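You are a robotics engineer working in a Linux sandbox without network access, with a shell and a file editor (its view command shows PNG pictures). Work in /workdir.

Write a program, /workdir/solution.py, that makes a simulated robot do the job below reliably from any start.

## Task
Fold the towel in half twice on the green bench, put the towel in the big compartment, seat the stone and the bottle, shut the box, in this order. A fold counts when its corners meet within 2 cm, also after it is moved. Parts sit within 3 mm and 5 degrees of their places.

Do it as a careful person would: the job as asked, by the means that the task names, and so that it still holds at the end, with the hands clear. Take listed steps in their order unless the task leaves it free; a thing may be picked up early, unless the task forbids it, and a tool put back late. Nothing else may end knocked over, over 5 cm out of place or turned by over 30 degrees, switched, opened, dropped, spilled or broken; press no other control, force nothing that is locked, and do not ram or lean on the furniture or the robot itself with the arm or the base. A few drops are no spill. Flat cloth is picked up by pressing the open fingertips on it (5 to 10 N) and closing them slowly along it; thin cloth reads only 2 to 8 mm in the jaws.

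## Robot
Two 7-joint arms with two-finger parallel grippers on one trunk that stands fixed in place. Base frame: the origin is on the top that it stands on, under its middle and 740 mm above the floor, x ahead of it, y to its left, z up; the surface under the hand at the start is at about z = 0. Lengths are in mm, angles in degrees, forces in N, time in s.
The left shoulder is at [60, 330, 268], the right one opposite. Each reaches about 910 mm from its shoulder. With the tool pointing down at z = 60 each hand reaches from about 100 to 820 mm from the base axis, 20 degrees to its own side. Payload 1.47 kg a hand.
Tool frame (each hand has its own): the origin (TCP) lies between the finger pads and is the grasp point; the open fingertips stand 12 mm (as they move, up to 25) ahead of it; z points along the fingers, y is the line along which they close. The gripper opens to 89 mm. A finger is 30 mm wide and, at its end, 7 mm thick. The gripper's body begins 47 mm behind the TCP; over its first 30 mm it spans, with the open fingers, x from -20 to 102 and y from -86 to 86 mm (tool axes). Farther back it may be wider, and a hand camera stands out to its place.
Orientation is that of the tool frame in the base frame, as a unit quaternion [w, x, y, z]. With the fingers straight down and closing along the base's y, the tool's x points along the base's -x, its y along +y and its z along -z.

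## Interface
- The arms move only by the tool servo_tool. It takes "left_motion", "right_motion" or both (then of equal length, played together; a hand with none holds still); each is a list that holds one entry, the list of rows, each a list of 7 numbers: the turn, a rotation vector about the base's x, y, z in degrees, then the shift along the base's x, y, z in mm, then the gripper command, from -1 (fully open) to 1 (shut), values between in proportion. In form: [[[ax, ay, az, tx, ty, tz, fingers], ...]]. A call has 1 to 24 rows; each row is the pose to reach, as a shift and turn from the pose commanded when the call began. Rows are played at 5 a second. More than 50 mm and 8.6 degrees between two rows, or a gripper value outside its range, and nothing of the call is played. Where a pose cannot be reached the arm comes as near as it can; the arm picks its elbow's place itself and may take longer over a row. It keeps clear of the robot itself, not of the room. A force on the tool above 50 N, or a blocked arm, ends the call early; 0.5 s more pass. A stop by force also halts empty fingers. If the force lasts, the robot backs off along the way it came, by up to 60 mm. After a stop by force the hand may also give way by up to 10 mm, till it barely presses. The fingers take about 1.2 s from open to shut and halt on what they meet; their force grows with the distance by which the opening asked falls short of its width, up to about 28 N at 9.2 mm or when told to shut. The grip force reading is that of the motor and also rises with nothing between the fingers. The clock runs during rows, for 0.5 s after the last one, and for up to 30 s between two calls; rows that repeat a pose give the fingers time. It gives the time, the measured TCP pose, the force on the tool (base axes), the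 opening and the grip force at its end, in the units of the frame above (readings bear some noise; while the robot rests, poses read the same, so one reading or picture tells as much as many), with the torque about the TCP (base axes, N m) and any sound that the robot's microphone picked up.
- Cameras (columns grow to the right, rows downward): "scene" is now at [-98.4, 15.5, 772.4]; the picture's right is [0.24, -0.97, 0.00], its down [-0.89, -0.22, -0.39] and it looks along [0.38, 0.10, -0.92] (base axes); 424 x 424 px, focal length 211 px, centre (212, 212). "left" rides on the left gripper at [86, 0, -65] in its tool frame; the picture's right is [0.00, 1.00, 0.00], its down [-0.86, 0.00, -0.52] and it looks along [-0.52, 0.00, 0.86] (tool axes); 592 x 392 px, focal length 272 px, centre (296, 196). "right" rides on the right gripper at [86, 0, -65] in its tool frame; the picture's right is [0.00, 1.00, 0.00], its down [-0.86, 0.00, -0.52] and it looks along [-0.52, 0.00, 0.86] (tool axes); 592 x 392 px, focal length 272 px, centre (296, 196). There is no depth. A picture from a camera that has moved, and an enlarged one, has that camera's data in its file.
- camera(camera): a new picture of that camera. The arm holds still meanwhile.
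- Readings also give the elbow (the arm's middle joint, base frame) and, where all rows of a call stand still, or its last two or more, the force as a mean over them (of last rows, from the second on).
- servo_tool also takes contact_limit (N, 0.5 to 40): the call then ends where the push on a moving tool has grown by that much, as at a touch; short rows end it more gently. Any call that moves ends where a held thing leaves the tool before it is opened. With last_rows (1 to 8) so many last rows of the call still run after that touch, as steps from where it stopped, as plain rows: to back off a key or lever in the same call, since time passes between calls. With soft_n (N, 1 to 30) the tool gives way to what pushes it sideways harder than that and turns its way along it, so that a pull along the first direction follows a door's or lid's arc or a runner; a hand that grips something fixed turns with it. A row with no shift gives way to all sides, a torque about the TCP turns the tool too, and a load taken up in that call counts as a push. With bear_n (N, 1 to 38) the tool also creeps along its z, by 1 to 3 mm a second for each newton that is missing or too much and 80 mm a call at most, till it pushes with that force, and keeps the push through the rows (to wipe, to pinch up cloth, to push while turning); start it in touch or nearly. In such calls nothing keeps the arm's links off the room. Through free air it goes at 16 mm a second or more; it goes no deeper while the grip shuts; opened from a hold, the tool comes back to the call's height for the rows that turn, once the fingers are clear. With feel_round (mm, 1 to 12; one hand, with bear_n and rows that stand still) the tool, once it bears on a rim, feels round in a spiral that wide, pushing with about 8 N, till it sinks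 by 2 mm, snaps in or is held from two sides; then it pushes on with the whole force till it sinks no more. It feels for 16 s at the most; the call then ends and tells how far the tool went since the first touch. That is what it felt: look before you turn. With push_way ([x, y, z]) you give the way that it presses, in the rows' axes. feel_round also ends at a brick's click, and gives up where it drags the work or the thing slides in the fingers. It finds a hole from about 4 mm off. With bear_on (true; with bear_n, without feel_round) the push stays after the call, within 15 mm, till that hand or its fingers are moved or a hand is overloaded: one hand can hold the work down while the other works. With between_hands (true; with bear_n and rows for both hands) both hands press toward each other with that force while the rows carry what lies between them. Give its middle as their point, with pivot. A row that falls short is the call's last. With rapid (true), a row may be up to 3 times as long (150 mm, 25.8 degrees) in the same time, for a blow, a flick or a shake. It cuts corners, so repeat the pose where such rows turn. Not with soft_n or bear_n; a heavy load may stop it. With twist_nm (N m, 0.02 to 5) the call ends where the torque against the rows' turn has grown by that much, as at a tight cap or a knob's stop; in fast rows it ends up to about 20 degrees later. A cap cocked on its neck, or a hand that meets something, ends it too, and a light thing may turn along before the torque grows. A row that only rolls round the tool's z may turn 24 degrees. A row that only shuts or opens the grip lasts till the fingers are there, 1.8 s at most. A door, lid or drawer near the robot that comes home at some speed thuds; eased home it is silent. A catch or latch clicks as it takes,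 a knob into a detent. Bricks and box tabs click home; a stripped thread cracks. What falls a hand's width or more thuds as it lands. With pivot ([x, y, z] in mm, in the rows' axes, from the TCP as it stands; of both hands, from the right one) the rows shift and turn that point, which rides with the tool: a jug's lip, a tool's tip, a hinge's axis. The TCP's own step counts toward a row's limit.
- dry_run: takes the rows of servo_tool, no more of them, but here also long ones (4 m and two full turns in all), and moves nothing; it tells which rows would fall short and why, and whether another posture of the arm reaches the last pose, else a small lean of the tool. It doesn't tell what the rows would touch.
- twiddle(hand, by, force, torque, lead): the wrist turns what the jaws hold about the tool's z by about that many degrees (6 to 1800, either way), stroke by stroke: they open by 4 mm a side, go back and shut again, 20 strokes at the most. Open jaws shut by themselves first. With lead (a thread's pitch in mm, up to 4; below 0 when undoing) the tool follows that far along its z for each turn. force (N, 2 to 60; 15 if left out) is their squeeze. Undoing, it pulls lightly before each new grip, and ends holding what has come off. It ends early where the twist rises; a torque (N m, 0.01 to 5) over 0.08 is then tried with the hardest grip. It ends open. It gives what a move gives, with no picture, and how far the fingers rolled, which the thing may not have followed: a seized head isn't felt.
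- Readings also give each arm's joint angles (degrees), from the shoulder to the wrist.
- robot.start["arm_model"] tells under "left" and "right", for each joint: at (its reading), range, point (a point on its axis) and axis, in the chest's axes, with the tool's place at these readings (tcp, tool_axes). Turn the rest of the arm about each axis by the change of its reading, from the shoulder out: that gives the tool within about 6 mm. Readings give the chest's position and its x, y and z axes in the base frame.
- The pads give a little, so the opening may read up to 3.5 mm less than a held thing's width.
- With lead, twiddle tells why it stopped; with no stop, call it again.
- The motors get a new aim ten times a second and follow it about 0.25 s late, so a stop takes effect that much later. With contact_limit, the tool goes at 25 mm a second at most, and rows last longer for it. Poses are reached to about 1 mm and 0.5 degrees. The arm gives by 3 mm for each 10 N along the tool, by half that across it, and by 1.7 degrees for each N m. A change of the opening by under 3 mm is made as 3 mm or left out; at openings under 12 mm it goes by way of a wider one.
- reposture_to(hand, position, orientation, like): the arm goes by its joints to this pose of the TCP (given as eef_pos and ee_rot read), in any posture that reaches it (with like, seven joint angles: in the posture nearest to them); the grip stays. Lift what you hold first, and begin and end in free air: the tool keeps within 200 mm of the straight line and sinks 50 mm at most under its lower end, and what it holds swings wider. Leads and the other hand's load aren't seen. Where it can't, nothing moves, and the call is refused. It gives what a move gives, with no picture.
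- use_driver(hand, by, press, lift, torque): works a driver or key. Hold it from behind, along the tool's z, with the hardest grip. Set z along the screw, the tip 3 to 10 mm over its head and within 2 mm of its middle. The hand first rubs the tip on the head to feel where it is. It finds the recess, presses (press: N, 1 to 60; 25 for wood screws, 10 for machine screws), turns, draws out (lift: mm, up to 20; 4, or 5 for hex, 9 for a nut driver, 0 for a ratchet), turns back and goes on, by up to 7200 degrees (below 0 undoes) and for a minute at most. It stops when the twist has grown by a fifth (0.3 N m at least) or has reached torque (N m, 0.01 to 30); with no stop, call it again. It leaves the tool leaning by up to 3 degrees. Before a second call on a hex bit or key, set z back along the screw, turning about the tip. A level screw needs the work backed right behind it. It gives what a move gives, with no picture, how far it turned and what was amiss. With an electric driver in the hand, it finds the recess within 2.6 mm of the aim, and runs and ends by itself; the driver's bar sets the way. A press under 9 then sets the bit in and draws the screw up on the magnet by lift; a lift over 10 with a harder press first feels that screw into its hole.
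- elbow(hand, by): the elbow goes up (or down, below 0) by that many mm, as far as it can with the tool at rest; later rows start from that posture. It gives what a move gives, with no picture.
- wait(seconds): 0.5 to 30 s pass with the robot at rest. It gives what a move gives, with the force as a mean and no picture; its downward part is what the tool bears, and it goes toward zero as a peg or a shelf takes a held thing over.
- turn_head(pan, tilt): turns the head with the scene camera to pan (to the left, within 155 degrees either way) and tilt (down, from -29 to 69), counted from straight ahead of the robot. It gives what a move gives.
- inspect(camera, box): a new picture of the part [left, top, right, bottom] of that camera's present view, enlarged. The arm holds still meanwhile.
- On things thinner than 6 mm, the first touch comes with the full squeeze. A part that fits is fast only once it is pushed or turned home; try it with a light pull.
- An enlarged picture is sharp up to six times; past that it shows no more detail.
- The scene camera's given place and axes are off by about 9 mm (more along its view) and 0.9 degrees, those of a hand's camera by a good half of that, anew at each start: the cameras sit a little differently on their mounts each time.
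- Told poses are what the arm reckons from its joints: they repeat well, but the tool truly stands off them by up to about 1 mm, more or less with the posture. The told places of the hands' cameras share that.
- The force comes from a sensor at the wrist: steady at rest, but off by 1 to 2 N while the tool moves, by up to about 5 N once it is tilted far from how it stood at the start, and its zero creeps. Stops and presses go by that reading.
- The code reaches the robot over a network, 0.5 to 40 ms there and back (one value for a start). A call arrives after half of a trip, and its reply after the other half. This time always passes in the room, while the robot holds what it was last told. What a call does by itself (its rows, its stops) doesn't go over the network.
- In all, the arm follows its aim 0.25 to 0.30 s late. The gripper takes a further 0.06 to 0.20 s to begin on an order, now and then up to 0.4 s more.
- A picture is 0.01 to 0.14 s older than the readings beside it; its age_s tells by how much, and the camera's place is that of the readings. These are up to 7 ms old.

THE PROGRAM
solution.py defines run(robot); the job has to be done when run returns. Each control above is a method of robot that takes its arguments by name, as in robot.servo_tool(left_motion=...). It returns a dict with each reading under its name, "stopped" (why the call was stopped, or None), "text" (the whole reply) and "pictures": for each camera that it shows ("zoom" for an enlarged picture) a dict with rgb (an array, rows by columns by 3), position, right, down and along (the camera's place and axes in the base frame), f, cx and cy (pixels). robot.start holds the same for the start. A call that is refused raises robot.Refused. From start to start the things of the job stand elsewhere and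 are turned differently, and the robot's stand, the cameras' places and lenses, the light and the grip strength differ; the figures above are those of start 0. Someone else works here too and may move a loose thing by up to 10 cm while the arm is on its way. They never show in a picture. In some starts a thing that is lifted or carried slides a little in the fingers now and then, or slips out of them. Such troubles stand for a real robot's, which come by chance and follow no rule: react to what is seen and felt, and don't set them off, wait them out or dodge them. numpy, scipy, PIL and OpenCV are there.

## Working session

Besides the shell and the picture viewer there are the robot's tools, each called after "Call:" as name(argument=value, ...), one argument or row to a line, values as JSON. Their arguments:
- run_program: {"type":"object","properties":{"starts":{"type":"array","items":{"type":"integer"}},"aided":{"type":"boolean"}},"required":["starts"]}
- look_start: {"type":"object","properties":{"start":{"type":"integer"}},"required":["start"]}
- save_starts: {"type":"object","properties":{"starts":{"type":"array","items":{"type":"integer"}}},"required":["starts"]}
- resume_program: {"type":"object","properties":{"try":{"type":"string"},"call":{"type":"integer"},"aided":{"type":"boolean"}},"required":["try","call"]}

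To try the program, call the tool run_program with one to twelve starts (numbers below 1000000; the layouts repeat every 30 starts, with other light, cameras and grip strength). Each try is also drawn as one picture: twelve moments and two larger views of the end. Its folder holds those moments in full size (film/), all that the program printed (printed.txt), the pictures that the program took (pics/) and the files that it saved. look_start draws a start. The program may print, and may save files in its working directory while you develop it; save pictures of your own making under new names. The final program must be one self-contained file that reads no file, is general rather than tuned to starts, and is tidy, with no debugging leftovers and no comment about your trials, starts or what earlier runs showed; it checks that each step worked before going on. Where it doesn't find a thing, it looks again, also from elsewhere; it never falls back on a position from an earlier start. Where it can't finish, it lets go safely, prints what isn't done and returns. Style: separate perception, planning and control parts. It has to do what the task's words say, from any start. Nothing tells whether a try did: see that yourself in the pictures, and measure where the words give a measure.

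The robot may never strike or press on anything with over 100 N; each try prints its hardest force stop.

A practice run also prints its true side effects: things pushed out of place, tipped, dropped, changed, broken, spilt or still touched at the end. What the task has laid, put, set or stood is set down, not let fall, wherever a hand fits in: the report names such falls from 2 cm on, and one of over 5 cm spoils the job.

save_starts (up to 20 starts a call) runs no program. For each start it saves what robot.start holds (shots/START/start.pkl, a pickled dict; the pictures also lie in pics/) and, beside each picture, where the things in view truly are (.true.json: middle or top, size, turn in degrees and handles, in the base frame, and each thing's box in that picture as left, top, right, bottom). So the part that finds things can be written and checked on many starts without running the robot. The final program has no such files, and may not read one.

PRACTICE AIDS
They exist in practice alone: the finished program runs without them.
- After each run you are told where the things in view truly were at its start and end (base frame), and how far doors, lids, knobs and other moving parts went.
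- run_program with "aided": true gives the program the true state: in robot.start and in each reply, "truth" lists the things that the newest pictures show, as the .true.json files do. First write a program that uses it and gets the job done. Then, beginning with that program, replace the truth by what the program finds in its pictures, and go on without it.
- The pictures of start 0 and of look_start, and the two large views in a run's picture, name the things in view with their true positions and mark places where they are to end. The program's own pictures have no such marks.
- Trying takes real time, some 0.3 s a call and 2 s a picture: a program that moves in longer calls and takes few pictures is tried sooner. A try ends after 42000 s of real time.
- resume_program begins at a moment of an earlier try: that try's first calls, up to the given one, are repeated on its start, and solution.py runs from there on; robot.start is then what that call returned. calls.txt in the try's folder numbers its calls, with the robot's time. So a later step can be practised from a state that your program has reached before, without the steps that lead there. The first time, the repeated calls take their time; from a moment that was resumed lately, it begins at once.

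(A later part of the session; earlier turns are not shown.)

```bash
cd /workdir; cp -r src src_v11; cat runs/197_start13/printed.txt | tail -5; cut -c1-220 runs/197_start13/log.txt | tail -12; tail -45 runs/197_start13/calls.txt | awk '{printf "%s:%s:%s ",$1,$2,$4}'; ls -la --time-style=full-iso runs/197_start13/v1[78]* | tail -2
```

```text
[53 75s] TOWEL seen  top 52 [[186,-134,1],[167,-165,19],[150,-185,16],[255,-27,1]] 41 190
[91 167s] SLID [ 0.2  0.   2.4  5.9 17.3 13.6]
142:254.2:reposture_to 143:254.2:camera 144:259.2:reposture_to 145:260.4:servo_tool 146:263.3:reposture_to 147:265.4:reposture_to 148:265.4:camera 149:266.6:servo_tool 150:267.6:servo_tool 151:269.8:servo_tool 152:271.3:servo_tool 153:271.3:camera 154:273.2:servo_tool 155:274.5:reposture_to 156:274.5:camera 157:276.1:servo_tool 158:277.2:servo_tool 159:280.7:servo_tool 160:281.7:servo_tool 161:283.1:servo_tool 162:286.0:reposture_to 163:288.8:reposture_to 164:291.2:reposture_to 165:291.2:camera 166:295.9:reposture_to 167:297.0:servo_tool 168:299.2:reposture_to 169:302.5:reposture_to 170:302.5:camera 171:303.7:servo_tool 172:304.6:servo_tool 173:306.8:servo_tool 174:308.4:servo_tool 175:308.4:camera 176:310.3:servo_tool 177:310.3:camera 178:312.6:servo_tool 179:313.6:servo_tool 180:317.3:servo_tool 181:318.4:servo_tool 182:319.9:servo_tool 183:322.3:reposture_to 184:324.4:reposture_to 185:326.9:reposture_to 186:326.9:camera -rw-r--r-- 1 agent agent 698283 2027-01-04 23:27:44.424309888 +0000 runs/197_start13/v177.pkl
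-rw-r--r-- 1 agent agent 698283 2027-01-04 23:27:59.832617739 +0000 runs/197_start13/v186.pkl
```

```bash
cd /workdir; free -m; cat /sys/fs/cgroup/memory.max /sys/fs/cgroup/memory.events 2>/dev/null; dmesg 2>/dev/null | tail -3; df -h . | tail -1; cat src/g_parts.py
```

```text
               total        used        free      shared  buff/cache   available
Mem:            3984         354        3453          13         417        3629
Swap:              0           0           0
/dev/vda        252G   12G   71G  14% /


# ======================================================================================
# Planning: looking, and moving the rigid things
# ======================================================================================

HOVER = {"stone": 90.0, "bottle": 90.0, "lid": 110.0}
FINGER_ROOM = 26.0


def looking_posture(hand, target, distance, room, joints, avoid=None):
    """The posture nearest to `joints` in which the hand's camera looks at `target`, well away from the point `avoid`."""
    yaws, pitches = np.array(list(itertools.product(range(0, 360, 15), (22, 36, 8, -10)))).T
    axes = tool_axes(yaws, pitches)
    cameras = target - axes @ (distance * unit([-0.34, 0, 0.94]))
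    postures = upright_posture(hand, Pose(cameras - axes @ [86.0, 0, -65.0], axes))
    margins = np.minimum(posture_gap(hand, postures, room, resting_posture(other(hand))) - 15, posture_margin(hand, postures, room) - 4)
    costs = (np.abs(postures - joints) @ [1, 1, 0, 1, 0.5, 0.5, 0.4]) + 6 * np.abs(pitches - 22)
    if avoid is not None:
        costs = costs + 15 * (0.45 * distance - norm(cameras - avoid)).clip(0)
    return postures[np.argmin(np.where(margins > 0, costs, np.inf))] if margins.max() > 0 else None


def grips_of(thing, seating):
    """The ways to hold a thing: poses of the tool in the thing's axes, the widths held and a cost for each."""
    if seating and (thing.floor > 0 or not thing.upright):
        ways = []
    elif not thing.upright:
        ways = [(yaw, pitch, 45 if yaw % 180 else 28) for yaw in range(0, 360, 90) for pitch in range(-60, 61, 15)]
    elif thing.name != "stone":
        pitches = (0, 14, -14, 28, -28, 42, -42)[:5 if seating else 7]
        ways = itertools.product(range(0, 360, 15), pitches, [30 if thing.name == "lid" else 28])
    elif seating:
        ways = itertools.product((0, 180), (0, 8, -8, 16, -16), [25])
    else:
        ways = [(yaw, pitch, 75 if yaw % 180 else 25) for yaw in range(0, 360, 90) for pitch in range(-42, 43, 7)]
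    yaws, pitches, widths = np.array(list(ways), float).reshape(-1, 3).T
    lowest = 17.0 if thing.name == "lid" else 14.0 if seating else 6.0
    tips = (lowest + 14.0 * np.abs(np.sin(np.radians(pitches))))[:, None] * UP
    axes = tool_axes(yaws, pitches)
    grips = Pose(tips - axes[..., 2] * tip_length(widths)[:, None], axes)
    if not thing.upright:
        body = np.outer(widths == 28, [1, 0, 0]) * (8 * axes[:, :1, 2] - 7)
        grips = lying(np.zeros(2), 0).inverse().then(grips.shifted(body))
    return grips, widths, np.abs(pitches) + 0.4 * (widths - 25)


def access(hand, tools, room, opening, hover):
    """How well the hand gets down to each of these poses; positive where it can."""
    opening = np.minimum(opening, FULL_OPENING)
    points = gripper_points(opening)
    margins = [np.minimum(3 * things_gap(tools, points, [*room.prisms.values(), *FEET]), 40.0),
               40 * (things_gap(tools, points, [disc((0, 0), 2000.0)]) - 1.5), -400 * (tools.axes[..., 2, 2] + 0.4)]
    return np.min(margins + [posture_margin(hand, upright_posture(hand, tools.shifted(lift * UP)), room, opening)
                             for lift in (0.0, hover)], axis=0)


def seat_poses(name, box):
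    """The poses in which a thing sits in its place; round and even things have several."""
    yaws = np.arange(0, 360, 15 if name == "bottle" else 180)
    return box.pose.then(Pose(np.tile(SEATS[name], (len(yaws), 1)), turn(2, yaws)))


@dataclass
class Carry:
    hand: str
    grip: Pose
    width: float
    goal: Pose
    worth: float


def best_goal(name, hand, grip, width, goals, goal_costs, room):
    """The carry to the best of `goals` for a thing that is held in a given way, or None."""
    setting = access(hand, goals.then(grip), room.without(name).with_open_box(), width + 8, HOVER[name])
    worth = np.where(setting > 0, 2 * np.minimum(setting, 15) - goal_costs, -np.inf)
    return Carry(hand, grip, width, goals[worth.argmax()], worth.max()) if setting.max() > 0 else None


def plan_carry(thing, goals, goal_costs, room, seating=False):
    """The best hand and grip to take a thing to one of `goals`, or None."""
    grips, widths, costs = grips_of(thing, seating)
    beneath = [name for name, prism in room.prisms.items() if name != "box" and prism.distance(thing.centre) < 0]
    best = None
    for hand in HANDS if len(widths) else ():
        taking = access(hand, thing.pose.then(grips), room.without(thing.name, *beneath).with_open_box(),
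                        widths + FINGER_ROOM, HOVER[thing.name])
        merits = taking - costs
        for index in sorted(np.flatnonzero(taking > 0), key=lambda index: -merits[index])[:4500 // len(goals.point)]:
            if best and best.worth >= merits[index] + 25 - np.min(goal_costs):
                break
            carry = best_goal(thing.name, hand, grips[index], widths[index], goals, goal_costs - merits[index], room)
            if carry and (best is None or carry.worth > best.worth):
                best = carry
    return best


def plan_seating(thing, box, room):
    return plan_carry(thing, seat_poses(thing.name, box), 0.0, room, seating=True)


def free_poses(thing, room, cost_of):
    """Batches of (poses, costs) of a thing on free parts of the bench, the cheapest first.

    `cost_of` judges the points that the thing would cover. A bottle on its side may also stay so, at the last.
    """
    big = thing.name == "lid"
    yaws, spots = thing.yaw + np.arange(0, 360, 15 if big else 45), room.bench.lattice(20 if big else 35)
    spots, yaws = np.tile(spots, (len(yaws), 1)), np.repeat(yaws, len(spots))
    outline = Thing(thing.name, standing((0, 0), 0)).prism.lattice(32)
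    points = spots[:, None] + outline @ np.swapaxes(turn(2, yaws)[:, :2, :2], 1, 2)
    clearance = room.without(thing.name).clearance(points).min(1)
    free = np.flatnonzero(clearance > (12 if big else 35))
    costs = np.full(len(spots), np.inf)
    costs[free] = cost_of(points[free]) - 0.3 * clearance[free].clip(max=40 if big else 80)
    order = np.argsort(costs)[:min(len(free), 1200 if thing.upright else 300)]
    for rest in [standing] + [lying] * (not thing.upright):
        for batch in np.array_split(order, len(order) // 150 + 1) if len(order) else ():
            yield rest(spots[batch], yaws[batch]), costs[batch]


def handy_poses(thing, box, room):
    """Free poses that both hands reach well, above all the one that is nearer to the box."""
    near, far = sorted((point[:2] for point in SHOULDER.values()), key=lambda point: norm(point - box.centre))

    def cost_of(points):
        spots = points.mean(1)
        excess = [np.abs(norm(spots - near) - 430) - 110, np.abs(norm(spots - far) - 460) - 140, 200 - spots[:, 0]]
        return 0.2 * np.clip(excess, 0, None).sum(0)

    return free_poses(thing, room, cost_of)


def plan_relay(thing, box, room):
    """A carry to a spot on the bench, if possible one from which a hand can take the thing to its seat."""
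    fallback = None
    for goals, costs in handy_poses(thing, box, room):
        carry = plan_carry(thing, goals, costs, room)
        if carry and plan_seating(Thing(thing.name, carry.goal), box, room):
            return carry
        fallback = fallback or carry
    return fallback
```

```bash
cd /workdir; grep -A40 "TOWEL inside" runs/197_start7/log.txt | cut -c1-260 | awk '!/was refused/ || c++<2'; echo; grep -m1 refused runs/197_start0/log.txt
```

```text
[334 540s] TOWEL inside top 42 [[370,-268,12],[376,-276,7],[377,-266,8],[375,-273,10]] 7 11
[345 556s] TROUBLE the stone is not in the fingers
[360 574s] TROUBLE a posture was refused: it found no way there; nothing moved
[362 575s] TROUBLE a posture was refused: it found no way there; nothing moved
[416 646s] SLID [-0.4  0.2  4.1  0.   0.8  0. ]
[436 674s] STOP servo_tool stopped in row 5 (left hand): the held thing left the tool
[436 676s] TROUBLE stopped in row 5 (left hand): the held thing left the tool; the commanded pose is now the measured one
[456 707s] box again [-1.7  1. ] -0.05
[459 710s] box again [-0.5  0.2] -0.32
[462 714s] high 0.1 [ 0.4  0.6 -0.5] [ 0.9 -0.6  0.1]
[487 761s] STOP reposture_to stopped (left hand): the held thing left the tool
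[487 761s] TEXT heard: thud
[487 764s] TROUBLE stopped (left hand): the held thing left the tool; the commanded pose is now the measured one
[506 796s] SLID [-1.7 -0.1  0.6  0.   1.6  0. ]
[507 796s] STOP servo_tool stopped in row 3 (left hand): the held thing left the tool
[507 798s] TROUBLE stopped in row 3 (left hand): the held thing left the tool; the commanded pose is now the measured one
[534 836s] STOP reposture_to stopped (left hand): the held thing left the tool
[534 836s] TEXT heard: thud
[534 840s] TROUBLE stopped (left hand): the held thing left the tool; the commanded pose is now the measured one
[594 939s] SLID [-2.   0.   4.4  0.   1.9 -0. ]
[602 952s] TROUBLE no hand gets at the bottle
[618 975s] STOP reposture_to stopped (left hand): the held thing left the tool
[618 975s] TEXT heard: thud
[618 978s] TROUBLE stopped (left hand): the held thing left the tool; the commanded pose is now the measured one
[640 1006s] SLID [-1.5 -0.   1.3  0.  -2.9 -0. ]
[691 1095s] TROUBLE no hand gets at the bottle
[710 1130s] box again [0.2 0.3] -0.07
[713 1132s] box again [ 0.5 -0.1] 0.01
[716 1136s] high 0.0 [-0.7  1.4  0. ] [ 0.6 -0.5  0. ]
[742 1182s] SLID [ 1.4 -0.   6.5  0.3 -0.3 -0. ]
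[742 1182s] box again [0. 0.] 0.0
[745 1186s] box again [0. 0.] 0.0

[56 75s] TROUBLE a posture was refused: it found no way there; nothing moved
```

```bash
cd /workdir; grep -v "PEEK\|clamp\|entered\|resting\|SPAN\| ran " runs/197_start1/log.txt | sed 's/TOWEL //; s/  */ /g' | cut -c1-150 | sed -n '18,40p;66,90p'
```

```text
[226 353s] carried [-2.8 -8.9 0. ] top 97 [[7,1,1],[66,2,97],[48,4,81],[2,2,2]] 24 115
[228 356s] landed top 30 [[6,1,1],[11,4,27],[7,5,21],[1,3,2]] 7 27
[236 366s] loosed top 20 [[6,1,1],[4,2,6],[4,2,4],[1,3,2]] 4 5
[239 372s] FEEL 0.0 1.18
[240 374s] tips top 20 [[5,0,1],[3,1,6],[3,1,4],[0,2,2]] 4 5
[243 378s] FEEL 1.18 4.0
[245 381s] felt top 20 [[5,0,1],[3,0,6],[3,1,4],[0,2,2]] 4 5
[249 385s] TEXT left hand out of reach, row 1 [ 52.3 -6.2 -75.8 131.9 -23.5 47. -8.1] [-55. -30.8 -0.1 140.1 0. 70.7 0. ]
[260 397s] folded? [7.3 6.5] 0.99
[260 397s] seen flip top 20 [[-6,-1,1],[-4,-1,6],[-4,-2,4],[-1,-3,2]] 4 5
[277 432s] SLID [-1.5 -0.4 5.1 -0. 0.6 0. ]
[282 440s] COURSE shift (Jaw(hand='left', side=-1, lean=0.0),) 46.9 [[379.0, 177.0, -316.0]] [ 187.1 -134.7 -405.8]
[307 474s] folded? [5.9 8.5] 0.99
[307 474s] seen flip top 16 [[-6,-1,1],[-3,-1,6],[-3,-2,4],[0,-3,2]] 4 6
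[319 488s] STOP reposture_to stopped (left hand): the held thing left the tool
[319 491s] TROUBLE stopped (left hand): the held thing left the tool; the commanded pose is now the measured one
[321 494s] COURSE shift (Jaw(hand='left', side=1, lean=24.0),) 41.79 [[195.0, -139.0, -270.0]] [ -7.6 -137.5 -270.8]
[325 500s] SCOOP stow 1 Jaw(hand='right', side=-1, lean=0.0) [[ -71.1 -167.6 -0.6 8. 46. ]] [[ 112. -608. -397.9 16. -15. ]] [-2.1 0. 0.2] 4.95
[344 531s] pushed top 23 [[15,35,1],[8,38,5],[12,35,4],[11,37,2]] 4 9
[350 542s] bitten 4.7 top 26 [[20,35,14],[10,39,26],[13,36,21],[13,39,20]] 7 16
[355 558s] carried top 218 [[-1,-3,205],[1,-11,218],[0,-8,214],[-1,2,212]] 9 15
[357 562s] landed top 51 [[30,40,26],[36,34,38],[34,37,34],[33,46,31]] 8 15
[365 574s] loosed top 47 [[-6,43,14],[-5,32,22],[-5,37,16],[-4,47,15]] 6 16
[637 1004s] carried [ -1. -14.8 0. ] top 92 [[1,-7,1],[63,-7,76],[46,-19,74],[11,-5,7]] 21 97
[639 1006s] landed top 30 [[0,-7,1],[17,-3,18],[6,-5,20],[10,-5,6]] 11 24
[647 1017s] loosed top 23 [[0,-7,1],[17,0,7],[5,-2,3],[10,-4,2]] 7 19
[650 1023s] FEEL 0.0 0.96
[651 1023s] tips top 23 [[-1,-6,1],[16,1,7],[4,-1,3],[9,-3,2]] 7 19
[654 1028s] FEEL 0.96 3.05
[658 1034s] FEEL 0.96 3.9
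[660 1036s] felt top 23 [[0,-5,1],[16,2,7],[4,0,3],[9,-3,2]] 7 18
[674 1051s] folded? [5. 8.8] 0.99
[674 1051s] seen flip top 23 [[-1,6,1],[-17,-1,7],[-5,1,3],[-10,4,2]] 7 18
[674 1051s] COURSE shift (Jaw(hand='left', side=-1, lean=0.0),) 33.34 [[428.0, 170.0, -45.0]] [ 187.6 -142. -45.8]
[685 1074s] STOP servo_tool stopped in row 4 (left hand): the held thing left the tool
[700 1088s] folded? [7. 8.] 0.98
[700 1088s] seen flip top 22 [[0,6,1],[-18,-1,7],[-5,1,4],[-10,3,2]] 8 20
[700 1088s] COURSE shift (Jaw(hand='left', side=1, lean=24.0),) 31.74 [[195.0, -143.0, 89.0]] [ -7.6 -137.5 89.2]
[703 1093s] SCOOP stow 1 Jaw(hand='right', side=-1, lean=0.0) [[ -71.4 -167.6 -0.5 8. 46. ]] [[ 112.5 -608. -398. 16. -15. ]] [-2.4 0. 0.3] 5.24
[722 1124s] pushed top 21 [[25,14,1],[9,43,4],[21,20,4],[24,24,2]] 8 34
[728 1134s] bitten 2.1 top 22 [[23,14,1],[13,45,22],[22,20,13],[25,24,7]] 12 39
[733 1151s] carried top 215 [[20,185,10],[0,3,215],[0,-22,205],[29,191,16]] 26 286
[735 1155s] landed top 81 [[193,197,34],[33,47,35],[31,23,25],[200,200,44]] 25 245
[743 1169s] loosed top 82 [[193,197,34],[-3,42,21],[7,18,13],[200,200,43]] 27 267
[746 1175s] FEEL 62.0 0.91
[747 1176s] tips top 82 [[204,167,34],[-3,27,21],[5,2,13],[211,169,43]] 27 267
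[750 1182s] FEEL 6.91 1.73
[754 1188s] FEEL 6.91 1.47
```

```bash
cd /workdir/dev; ls ../runs/197_start1/v3[2-7]* ../runs/197_start1/v7[0-9]* | xargs -n1 basename | tr '\n' ' '; N=4 H=220 python3 vs.py 197_start1 325 335 344 364 703 713 722 2; sed -n 335,344p ../runs/197_start1/calls.txt | awk '{printf "%s:%s:%s ",$1,$2,$4}'; grep -n "^FEET" -A4 ../src/a_head.py
```

```text
v325.pkl v329.pkl v332.pkl v344.pkl v347.pkl v350.pkl v355.pkl v357.pkl v364.pkl v365.pkl v371.pkl v373.pkl v375.pkl v377.pkl v379.pkl v700.pkl v703.pkl v707.pkl v710.pkl v722.pkl v725.pkl v728.pkl v733.pkl v735.pkl v742.pkl v743.pkl v767.pkl v769.pkl v771.pkl v773.pkl v775.pkl v777.pkl v779.pkl v781.pkl v783.pkl v786.pkl v791.pkl v795.pkl 335:515.2:servo_tool 336:516.1:servo_tool 337:518.9:reposture_to 338:521.8:reposture_to 339:523.4:servo_tool 340:525.6:reposture_to 341:528.3:reposture_to 342:530.1:reposture_to 343:531.0:servo_tool 344:531.1:inspect 213:FEET = [disc((x, side * 330), radius, height) for x, radius, height in ((60, 63, 14), (60, 50, 268), (-15, 25, 60))
214-        for side in (1, -1)] + [disc((0, 0), 46, 100)]
215-
216-
217-@dataclassTraceback (most recent call last):
  File "/workdir/dev/vs.py", line 4, in <module>
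    v=load(f'/workdir/runs/{sys.argv[1]}/v{int(c):03d}.pkl'); im=v.rgb.astype(np.uint8); h=int(os.environ.get('H',260)); im=cv2.resize(im,(im.shape[1]*h//im.shape[0],h),interpolation=cv2.INTER_AREA); cv2.putText(im,c,(4,14),0,.5,(255,255,0)); ims.append(im)
  File "/workdir/dev/views.py", line 5, in load
    d=pickle.load(open(f,'rb')); v=View(d['pic'],d['mount']); v.d=d
                  ~~~~^^^^^^^^
FileNotFoundError: [Errno 2] No such file or directory: '/workdir/runs/197_start1/v335.pkl'
```

View /workdir/dev/m.png

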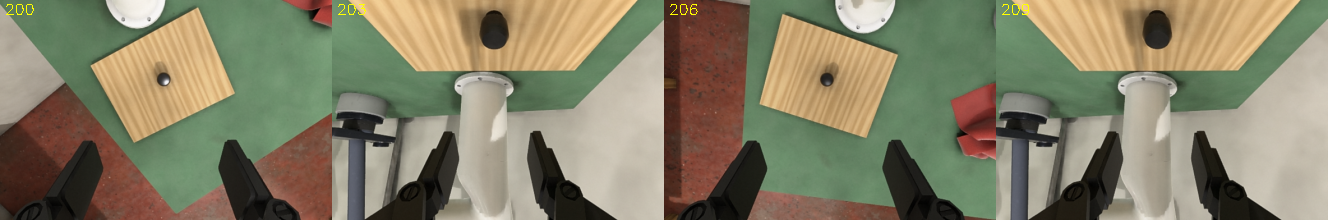

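```bash
cd /workdir/dev; N=4 H=220 python3 vs.py 197_start1 325 332 344 364 710 722 783 791
```

```text
(no output)
```

View /workdir/dev/m.png

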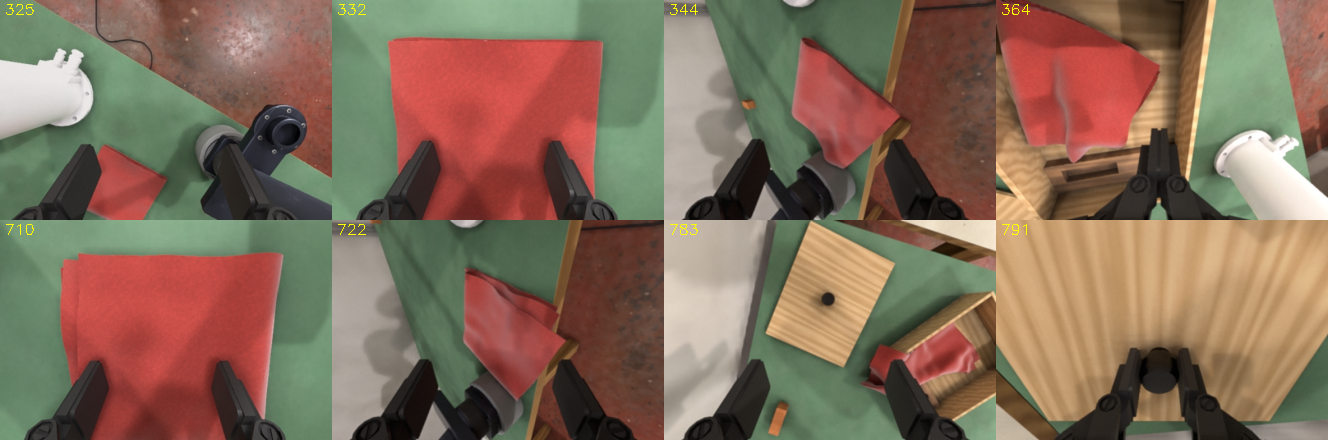

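```bash
cd /workdir/dev; cat > t24.py <<'E'
from off import *
import re
r=sys.argv[1]; ims=[]
L=open(f'/workdir/runs/{r}/log.txt').read()
for f in sorted(glob.glob(f'/workdir/runs/{r}/s*.pkl'),key=lambda f:int(re.findall(r's(\d+).pkl',f)[0]))[int(sys.argv[2]):int(sys.argv[3])]:
    d=pickle.load(open(f,'rb'))
    if 'views' not in d: continue
    n=int(re.findall(r's(\d+).pkl',f)[0]); v=load(f"/workdir/runs/{r}/v{d['views'][2]:03d}.pkl"); t=v.truth['towel']; K=np.array(t['own_corners']); c=np.array(t['centre'][:2])
    k=.5; a,b=np.meshgrid(np.arange(-200,200,1/k),np.arange(-200,200,1/k)); px=v.project(np.stack([c[0]-b,c[1]-a,0*a+3],-1)).astype(np.float32); im=cv2.remap(cv2.GaussianBlur(v.rgb.astype(np.uint8),(0,0),.8),px[...,0],px[...,1],1)
    P=lambda p:(int((c[1]-p[1]+200)*k),int((c[0]-p[0]+200)*k))
    for q in K: cv2.circle(im,P(q),3,(0,255,255),1)
    m=re.search(r'COURSE (\w+) .*?\) ([\d.]+) \[\[(.*?)\]\]',L[L.index(f'[{n} '):])
    if m: q=np.array(eval(m[3])); cv2.arrowedLine(im,P(q),P(placed(q,30.)),(255,255,0),1,tipLength=.3); cv2.putText(im,f'{n} {m[1]} {float(m[2]):.0f}',(2,12),0,.4,(255,255,255))
    ims.append(im)
save(ims,6)
E
python3 t24.py 197_start18 0 18
```

```text
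(no output)
```

View /workdir/dev/m.png

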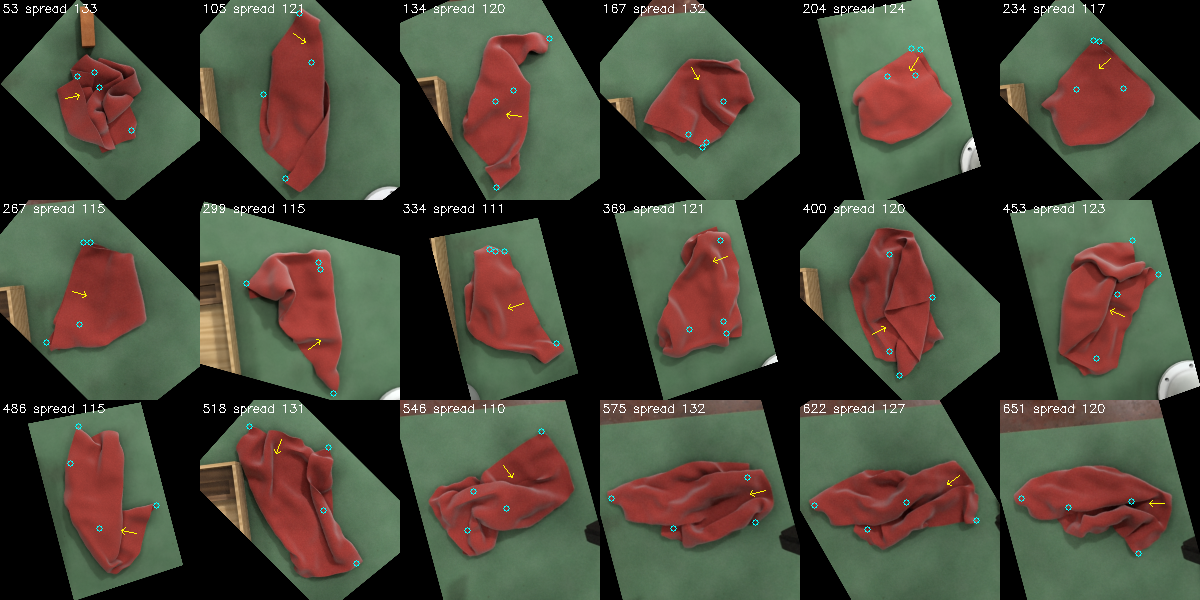

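```bash
cd /workdir/dev; cat > t25.py <<'E'
from t15 import *
from off import room_of
r=sys.argv[1]
pl=None
for n in sys.argv[2:]:
    room,th=room_of(f'{r}/s{n}.pkl'); d=pickle.load(open(f'/workdir/runs/{r}/s{n}.pkl','rb')); t=Towel([load(f'/workdir/runs/{r}/v{c:03d}.pkl') for c in d['views']],room.bench)
    pl=pl or StrokePlanner(room,th['box'],edges_of(room)); loose={k:th[k].prism for k in SEATS if k in th}
    for h in sorted([h for h in unfolding_holds(t) if h.stroke.kind=='pinch'],key=lambda h:h.cost)[:2]:
        print(n,h.stroke.side,h.bites[0],round(h.cost))
        for st in h.stroke.stances:
            carry,c=pl._taking(Hold(h.stroke,[h.bites[0][None]]),st); m=pl._meeting(h.stroke,*st)
            if np.isfinite(c[0]): carry=[s[:,0] for s in carry]; print('  ',st[0].hand,st[0].side,c,way_margin(st,postures_at(st,carry[0]),carry,pl.room),m.top,bool(pl.halving(m,loose)),[{k:v.round() for k,v in j.items()} for _,_,j in m.hangs()])
E
OMP_NUM_THREADS=1 python3 t25.py 197_start18 486 546
```

```text
486 -1 [ 226. -190.  143.] 162
   left 1 [4.] 9.859944561179162 [ 385. -120.  480.] True [{'left': array([-24.,  -8., -15.,  94., -10.,  87.,  51.]), 'right': array([ 15., -29., -27., 121.,  37.,  93., -99.])}, {'right': array([ 15., -29., -27., 121.,  37.,  93., -99.]), 'left': array([-24.,  -8., -15.,  94., -10.,  87.,  51.])}]
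   left -1 [3.] 31.946372844022278 [ 385. -120.  480.] True [{'left': array([-24.,  -8., -15.,  94., -10.,  87.,  51.]), 'right': array([ 15., -29., -27., 121.,  37.,  93., -99.])}, {'right': array([ 15., -29., -27., 121.,  37.,  93., -99.]), 'left': array([-24.,  -8., -15.,  94., -10.,  87.,  51.])}]
486 1 [ 252. -174.  101.] 166
   left -1 [4.] 18.741398455397047 [ 420. -120.  480.] True [{'left': array([-26.,  -2., -11.,  88.,  -8.,  88.,  53.]), 'right': array([  11.,  -21.,  -25.,  115.,   40.,   95., -102.])}, {'right': array([  11.,  -21.,  -25.,  115.,   40.,   95., -102.]), 'left': array([-26.,  -2., -11.,  88.,  -8.,  88.,  53.])}]
546 1 [ 468. -247.  121.] 108
   left 1 [6.] 41.57518876048703 [420. 120. 480.] True [{'left': array([ 15., -20., -16., 104., -16.,  95.,  89.]), 'right': array([ 36., -20., -12., 119.,  46.,  64., -81.])}, {'right': array([ 36., -20., -12., 119.,  46.,  64., -81.]), 'left': array([ 15., -20., -16., 104., -16.,  95.,  89.])}]
   left -1 [6.] 41.57518876048703 [ 420. -120.  480.] True [{'left': array([-26.,  -2., -11.,  88.,  -8.,  88.,  53.]), 'right': array([  11.,  -21.,  -25.,  115.,   40.,   95., -102.])}, {'right': array([  11.,  -21.,  -25.,  115.,   40.,   95., -102.]), 'left': array([-26.,  -2., -11.,  88.,  -8.,  88.,  53.])}]
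   right 1 [3.] 31.308686333188405 [385. -60. 480.] False [{'left': array([-38., -31.,  18., 127., -40.,  67.,  80.]), 'right': array([-10., -26.,  18., 108.,  18.,  95., -81.])}, {'right': array([-10., -26.,  18., 108.,  18.,  95., -81.]), 'left': array([-38., -31.,  18., 127., -40.,  67.,  80.])}]
   right -1 [2.] 33.061540059207914 [385. -60. 480.] False [{'left': array([-38., -31.,  18., 127., -40.,  67.,  80.]), 'right': array([-10., -26.,  18., 108.,  18.,  95., -81.])}, {'right': array([-10., -26.,  18., 108.,  18.,  95., -81.]), 'left': array([-38., -31.,  18., 127., -40.,  67.,  80.])}]
546 -1 [ 455. -317.  218.] 130
   right 1 [2.] 56.47101066713522 [420. 120. 480.] False [{'left': array([-11., -21.,  25., 115., -40.,  95., 102.]), 'right': array([ 26.,  -2.,  11.,  88.,   8.,  88., -53.])}, {'right': array([ 26.,  -2.,  11.,  88.,   8.,  88., -53.]), 'left': array([-11., -21.,  25., 115., -40.,  95., 102.])}]
   right -1 [2.] 56.471010667135246 [420. -60. 480.] False [{'left': array([-32., -23.,  16., 121., -44.,  70.,  85.]), 'right': array([ -7., -19.,  17., 103.,  15.,  93., -80.])}, {'right': array([ -7., -19.,  17., 103.,  15.,  93., -80.]), 'left': array([-32., -23.,  16., 121., -44.,  70.,  85.])}]
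```

```bash
cd /workdir/dev; cat > t26.py <<'E'
from off import *
r=sys.argv[1]; ims=[]
for n in sys.argv[2:]:
    room,th=room_of(f'{r}/s{n}.pkl'); d=pickle.load(open(f'/workdir/runs/{r}/s{n}.pkl','rb')); t=Towel([load(f'/workdir/runs/{r}/v{c:03d}.pkl') for c in d['views']],room.bench); K=np.array(t.views[0].truth['towel']['own_corners'])
    print(n,[v.pose.point.round() for v in t.views[:3]])
    for c in t.corners[:3]:
        i=norm(K[:,:2]-c.point).argmin()
        print('  ',c.frame.round(),round(c.spread),round(c.merit,2),'true',round(norm(K[i,:2]-c.point)),K[i,2],'thin',[round(float(t.relief.at(placed(np.r_[t.at(c.index+k),t.inward(c.index+k)],15. if k else 26.)[None,:2])[0]),1) for k in (-60,-35,0,35,60)],[t.smooth_run(c.index,w) for w in (-1,1)])
    im=cv2.applyColorMap((t.relief.heights*10+30).clip(0,255).astype(np.uint8),cv2.COLORMAP_TURBO)[...,::-1]; ims.append(im)
save(ims,4)
E
python3 t26.py 197_start18 299 486 546
```

```text
299 [array([286.,  36., 403.]), array([ 240., -138.,  404.]), array([263., -51., 404.])]
   [ 397. -180.  139.] 97 0.71 true 34 1.0 thin [23.2, 22.5, 21.2, 21.4, 10.0] [233, 28]
   [297. -22. -28.] 90 0.65 true 33 1.0 thin [18.7, 18.1, 23.3, 41.6, 51.6] [25, 52]
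   [ 104. -195.   20.] 51 0.36 true 8 8.0 thin [21.7, 19.0, 17.8, 17.9, 21.7] [215, 52]
486 [array([409., -73., 401.]), array([ 122., -150.,  401.]), array([ 265., -111.,  401.])]
   [ 417.  -60. -164.] 71 0.73 true 1 6.0 thin [19.3, 10.3, 21.4, 18.6, 21.1] [25, 319]
   [ 409. -137.  144.] 105 0.46 true 77 6.0 thin [22.0, 21.1, 19.5, 13.7, 20.4] [150, 49]
   [ 121. -128.   -0.] 108 0.35 true 97 9.0 thin [27.4, 21.8, 22.1, 9.2, 7.7] [319, 161]
546 [array([ 344., -229.,  377.]), array([ 508., -185.,  377.]), array([ 425., -207.,  377.])]
   [ 496. -288.  170.] 97 0.8 true 6 11.0 thin [4.6, 5.8, 7.8, 4.8, 2.9] [128, 156]
   [353. -55. -94.] 113 0.27 true 94 2.0 thin [23.0, 25.0, 25.3, 17.2, 17.9] [34, 125]
   [ 242. -133.  -21.] 120 0.18 true 53 3.0 thin [28.9, 13.5, 21.0, 23.2, 18.6] [127, 55]
```

View /workdir/dev/m.png

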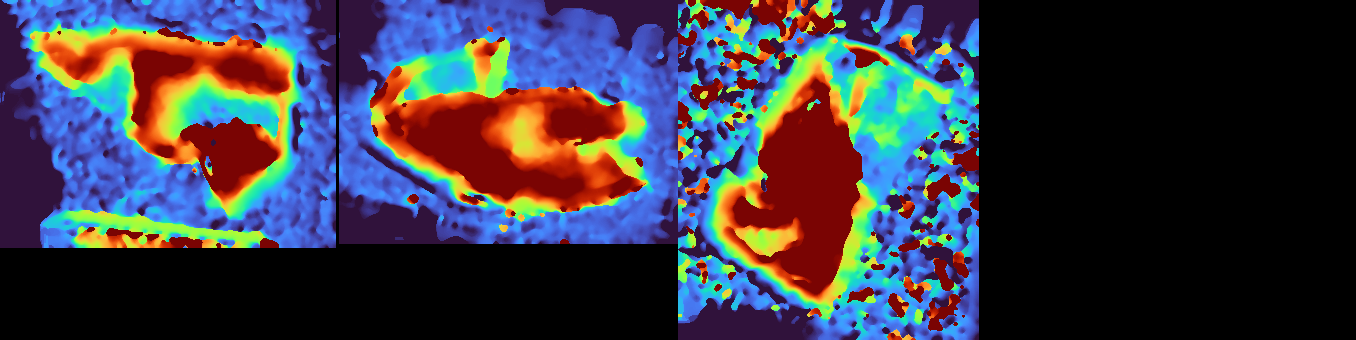

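```bash
cd /workdir && wc -l src/*.py && cat dev/build.py && cat dev/b.sh && cat dev/chk.py && cat dev/ed.py
```

```text
   258 src/a_head.py
   105 src/b_view.py
   307 src/c_edges.py
   200 src/d_towel.py
   142 src/e_arm.py
    99 src/f_route.py
   142 src/g_parts.py
   764 src/g_strokes.py
   417 src/h_control.py
   193 src/i_parts.py
   123 src/i_unfurl.py
   369 src/j_folder.py
    34 src/k_job.py
  3153 total
import glob,sys
src=''.join(open(f).read() for f in sorted(glob.glob('/workdir/src/[a-z]_*.py')))
open('/workdir/dev/lib.py','w').write(src)
if len(sys.argv)>1:
    extra='' if sys.argv[1]=='final' else ''.join('\n\n'+open(f).read() for f in sys.argv[1:])
    open('/workdir/solution.py','w').write(src+extra)
python3 dev/build.py dev/tail.py dev/hooks.py "$@"
import ast,builtins,sys,symtable
src=open('/workdir/solution.py').read(); top=symtable.symtable(src,'s','exec')
defined={s.get_name() for s in top.get_symbols() if s.is_assigned() or s.is_imported() or s.is_namespace()}|set(dir(builtins))
used=set()
def walk(t):
    for s in t.get_symbols():
        if s.is_global() and s.is_referenced():
            used.add(s.get_name())
            if s.get_name() not in defined: print('undefined',s.get_name(),'in',t.get_name())
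    for c in t.get_children(): walk(c)
walk(top)
if len(sys.argv)>1: print('unused',sorted(defined-used-set(dir(builtins))))
def sub(path, old, new):
    path='/workdir/src/'+path if '/' not in path else path
    s=open(path).read(); assert s.count(old)==1, (path, old[:60], s.count(old)); open(path,'w').write(s.replace(old,new))
def between(path, start, end, new):
    path='/workdir/src/'+path if '/' not in path else path
    s=open(path).read(); assert s.count(start)==1,(path,start,s.count(start)); i=s.index(start); j=s.index(end,i+1) if end else len(s)
    open(path,'w').write(s[:i]+new+s[j:])
```

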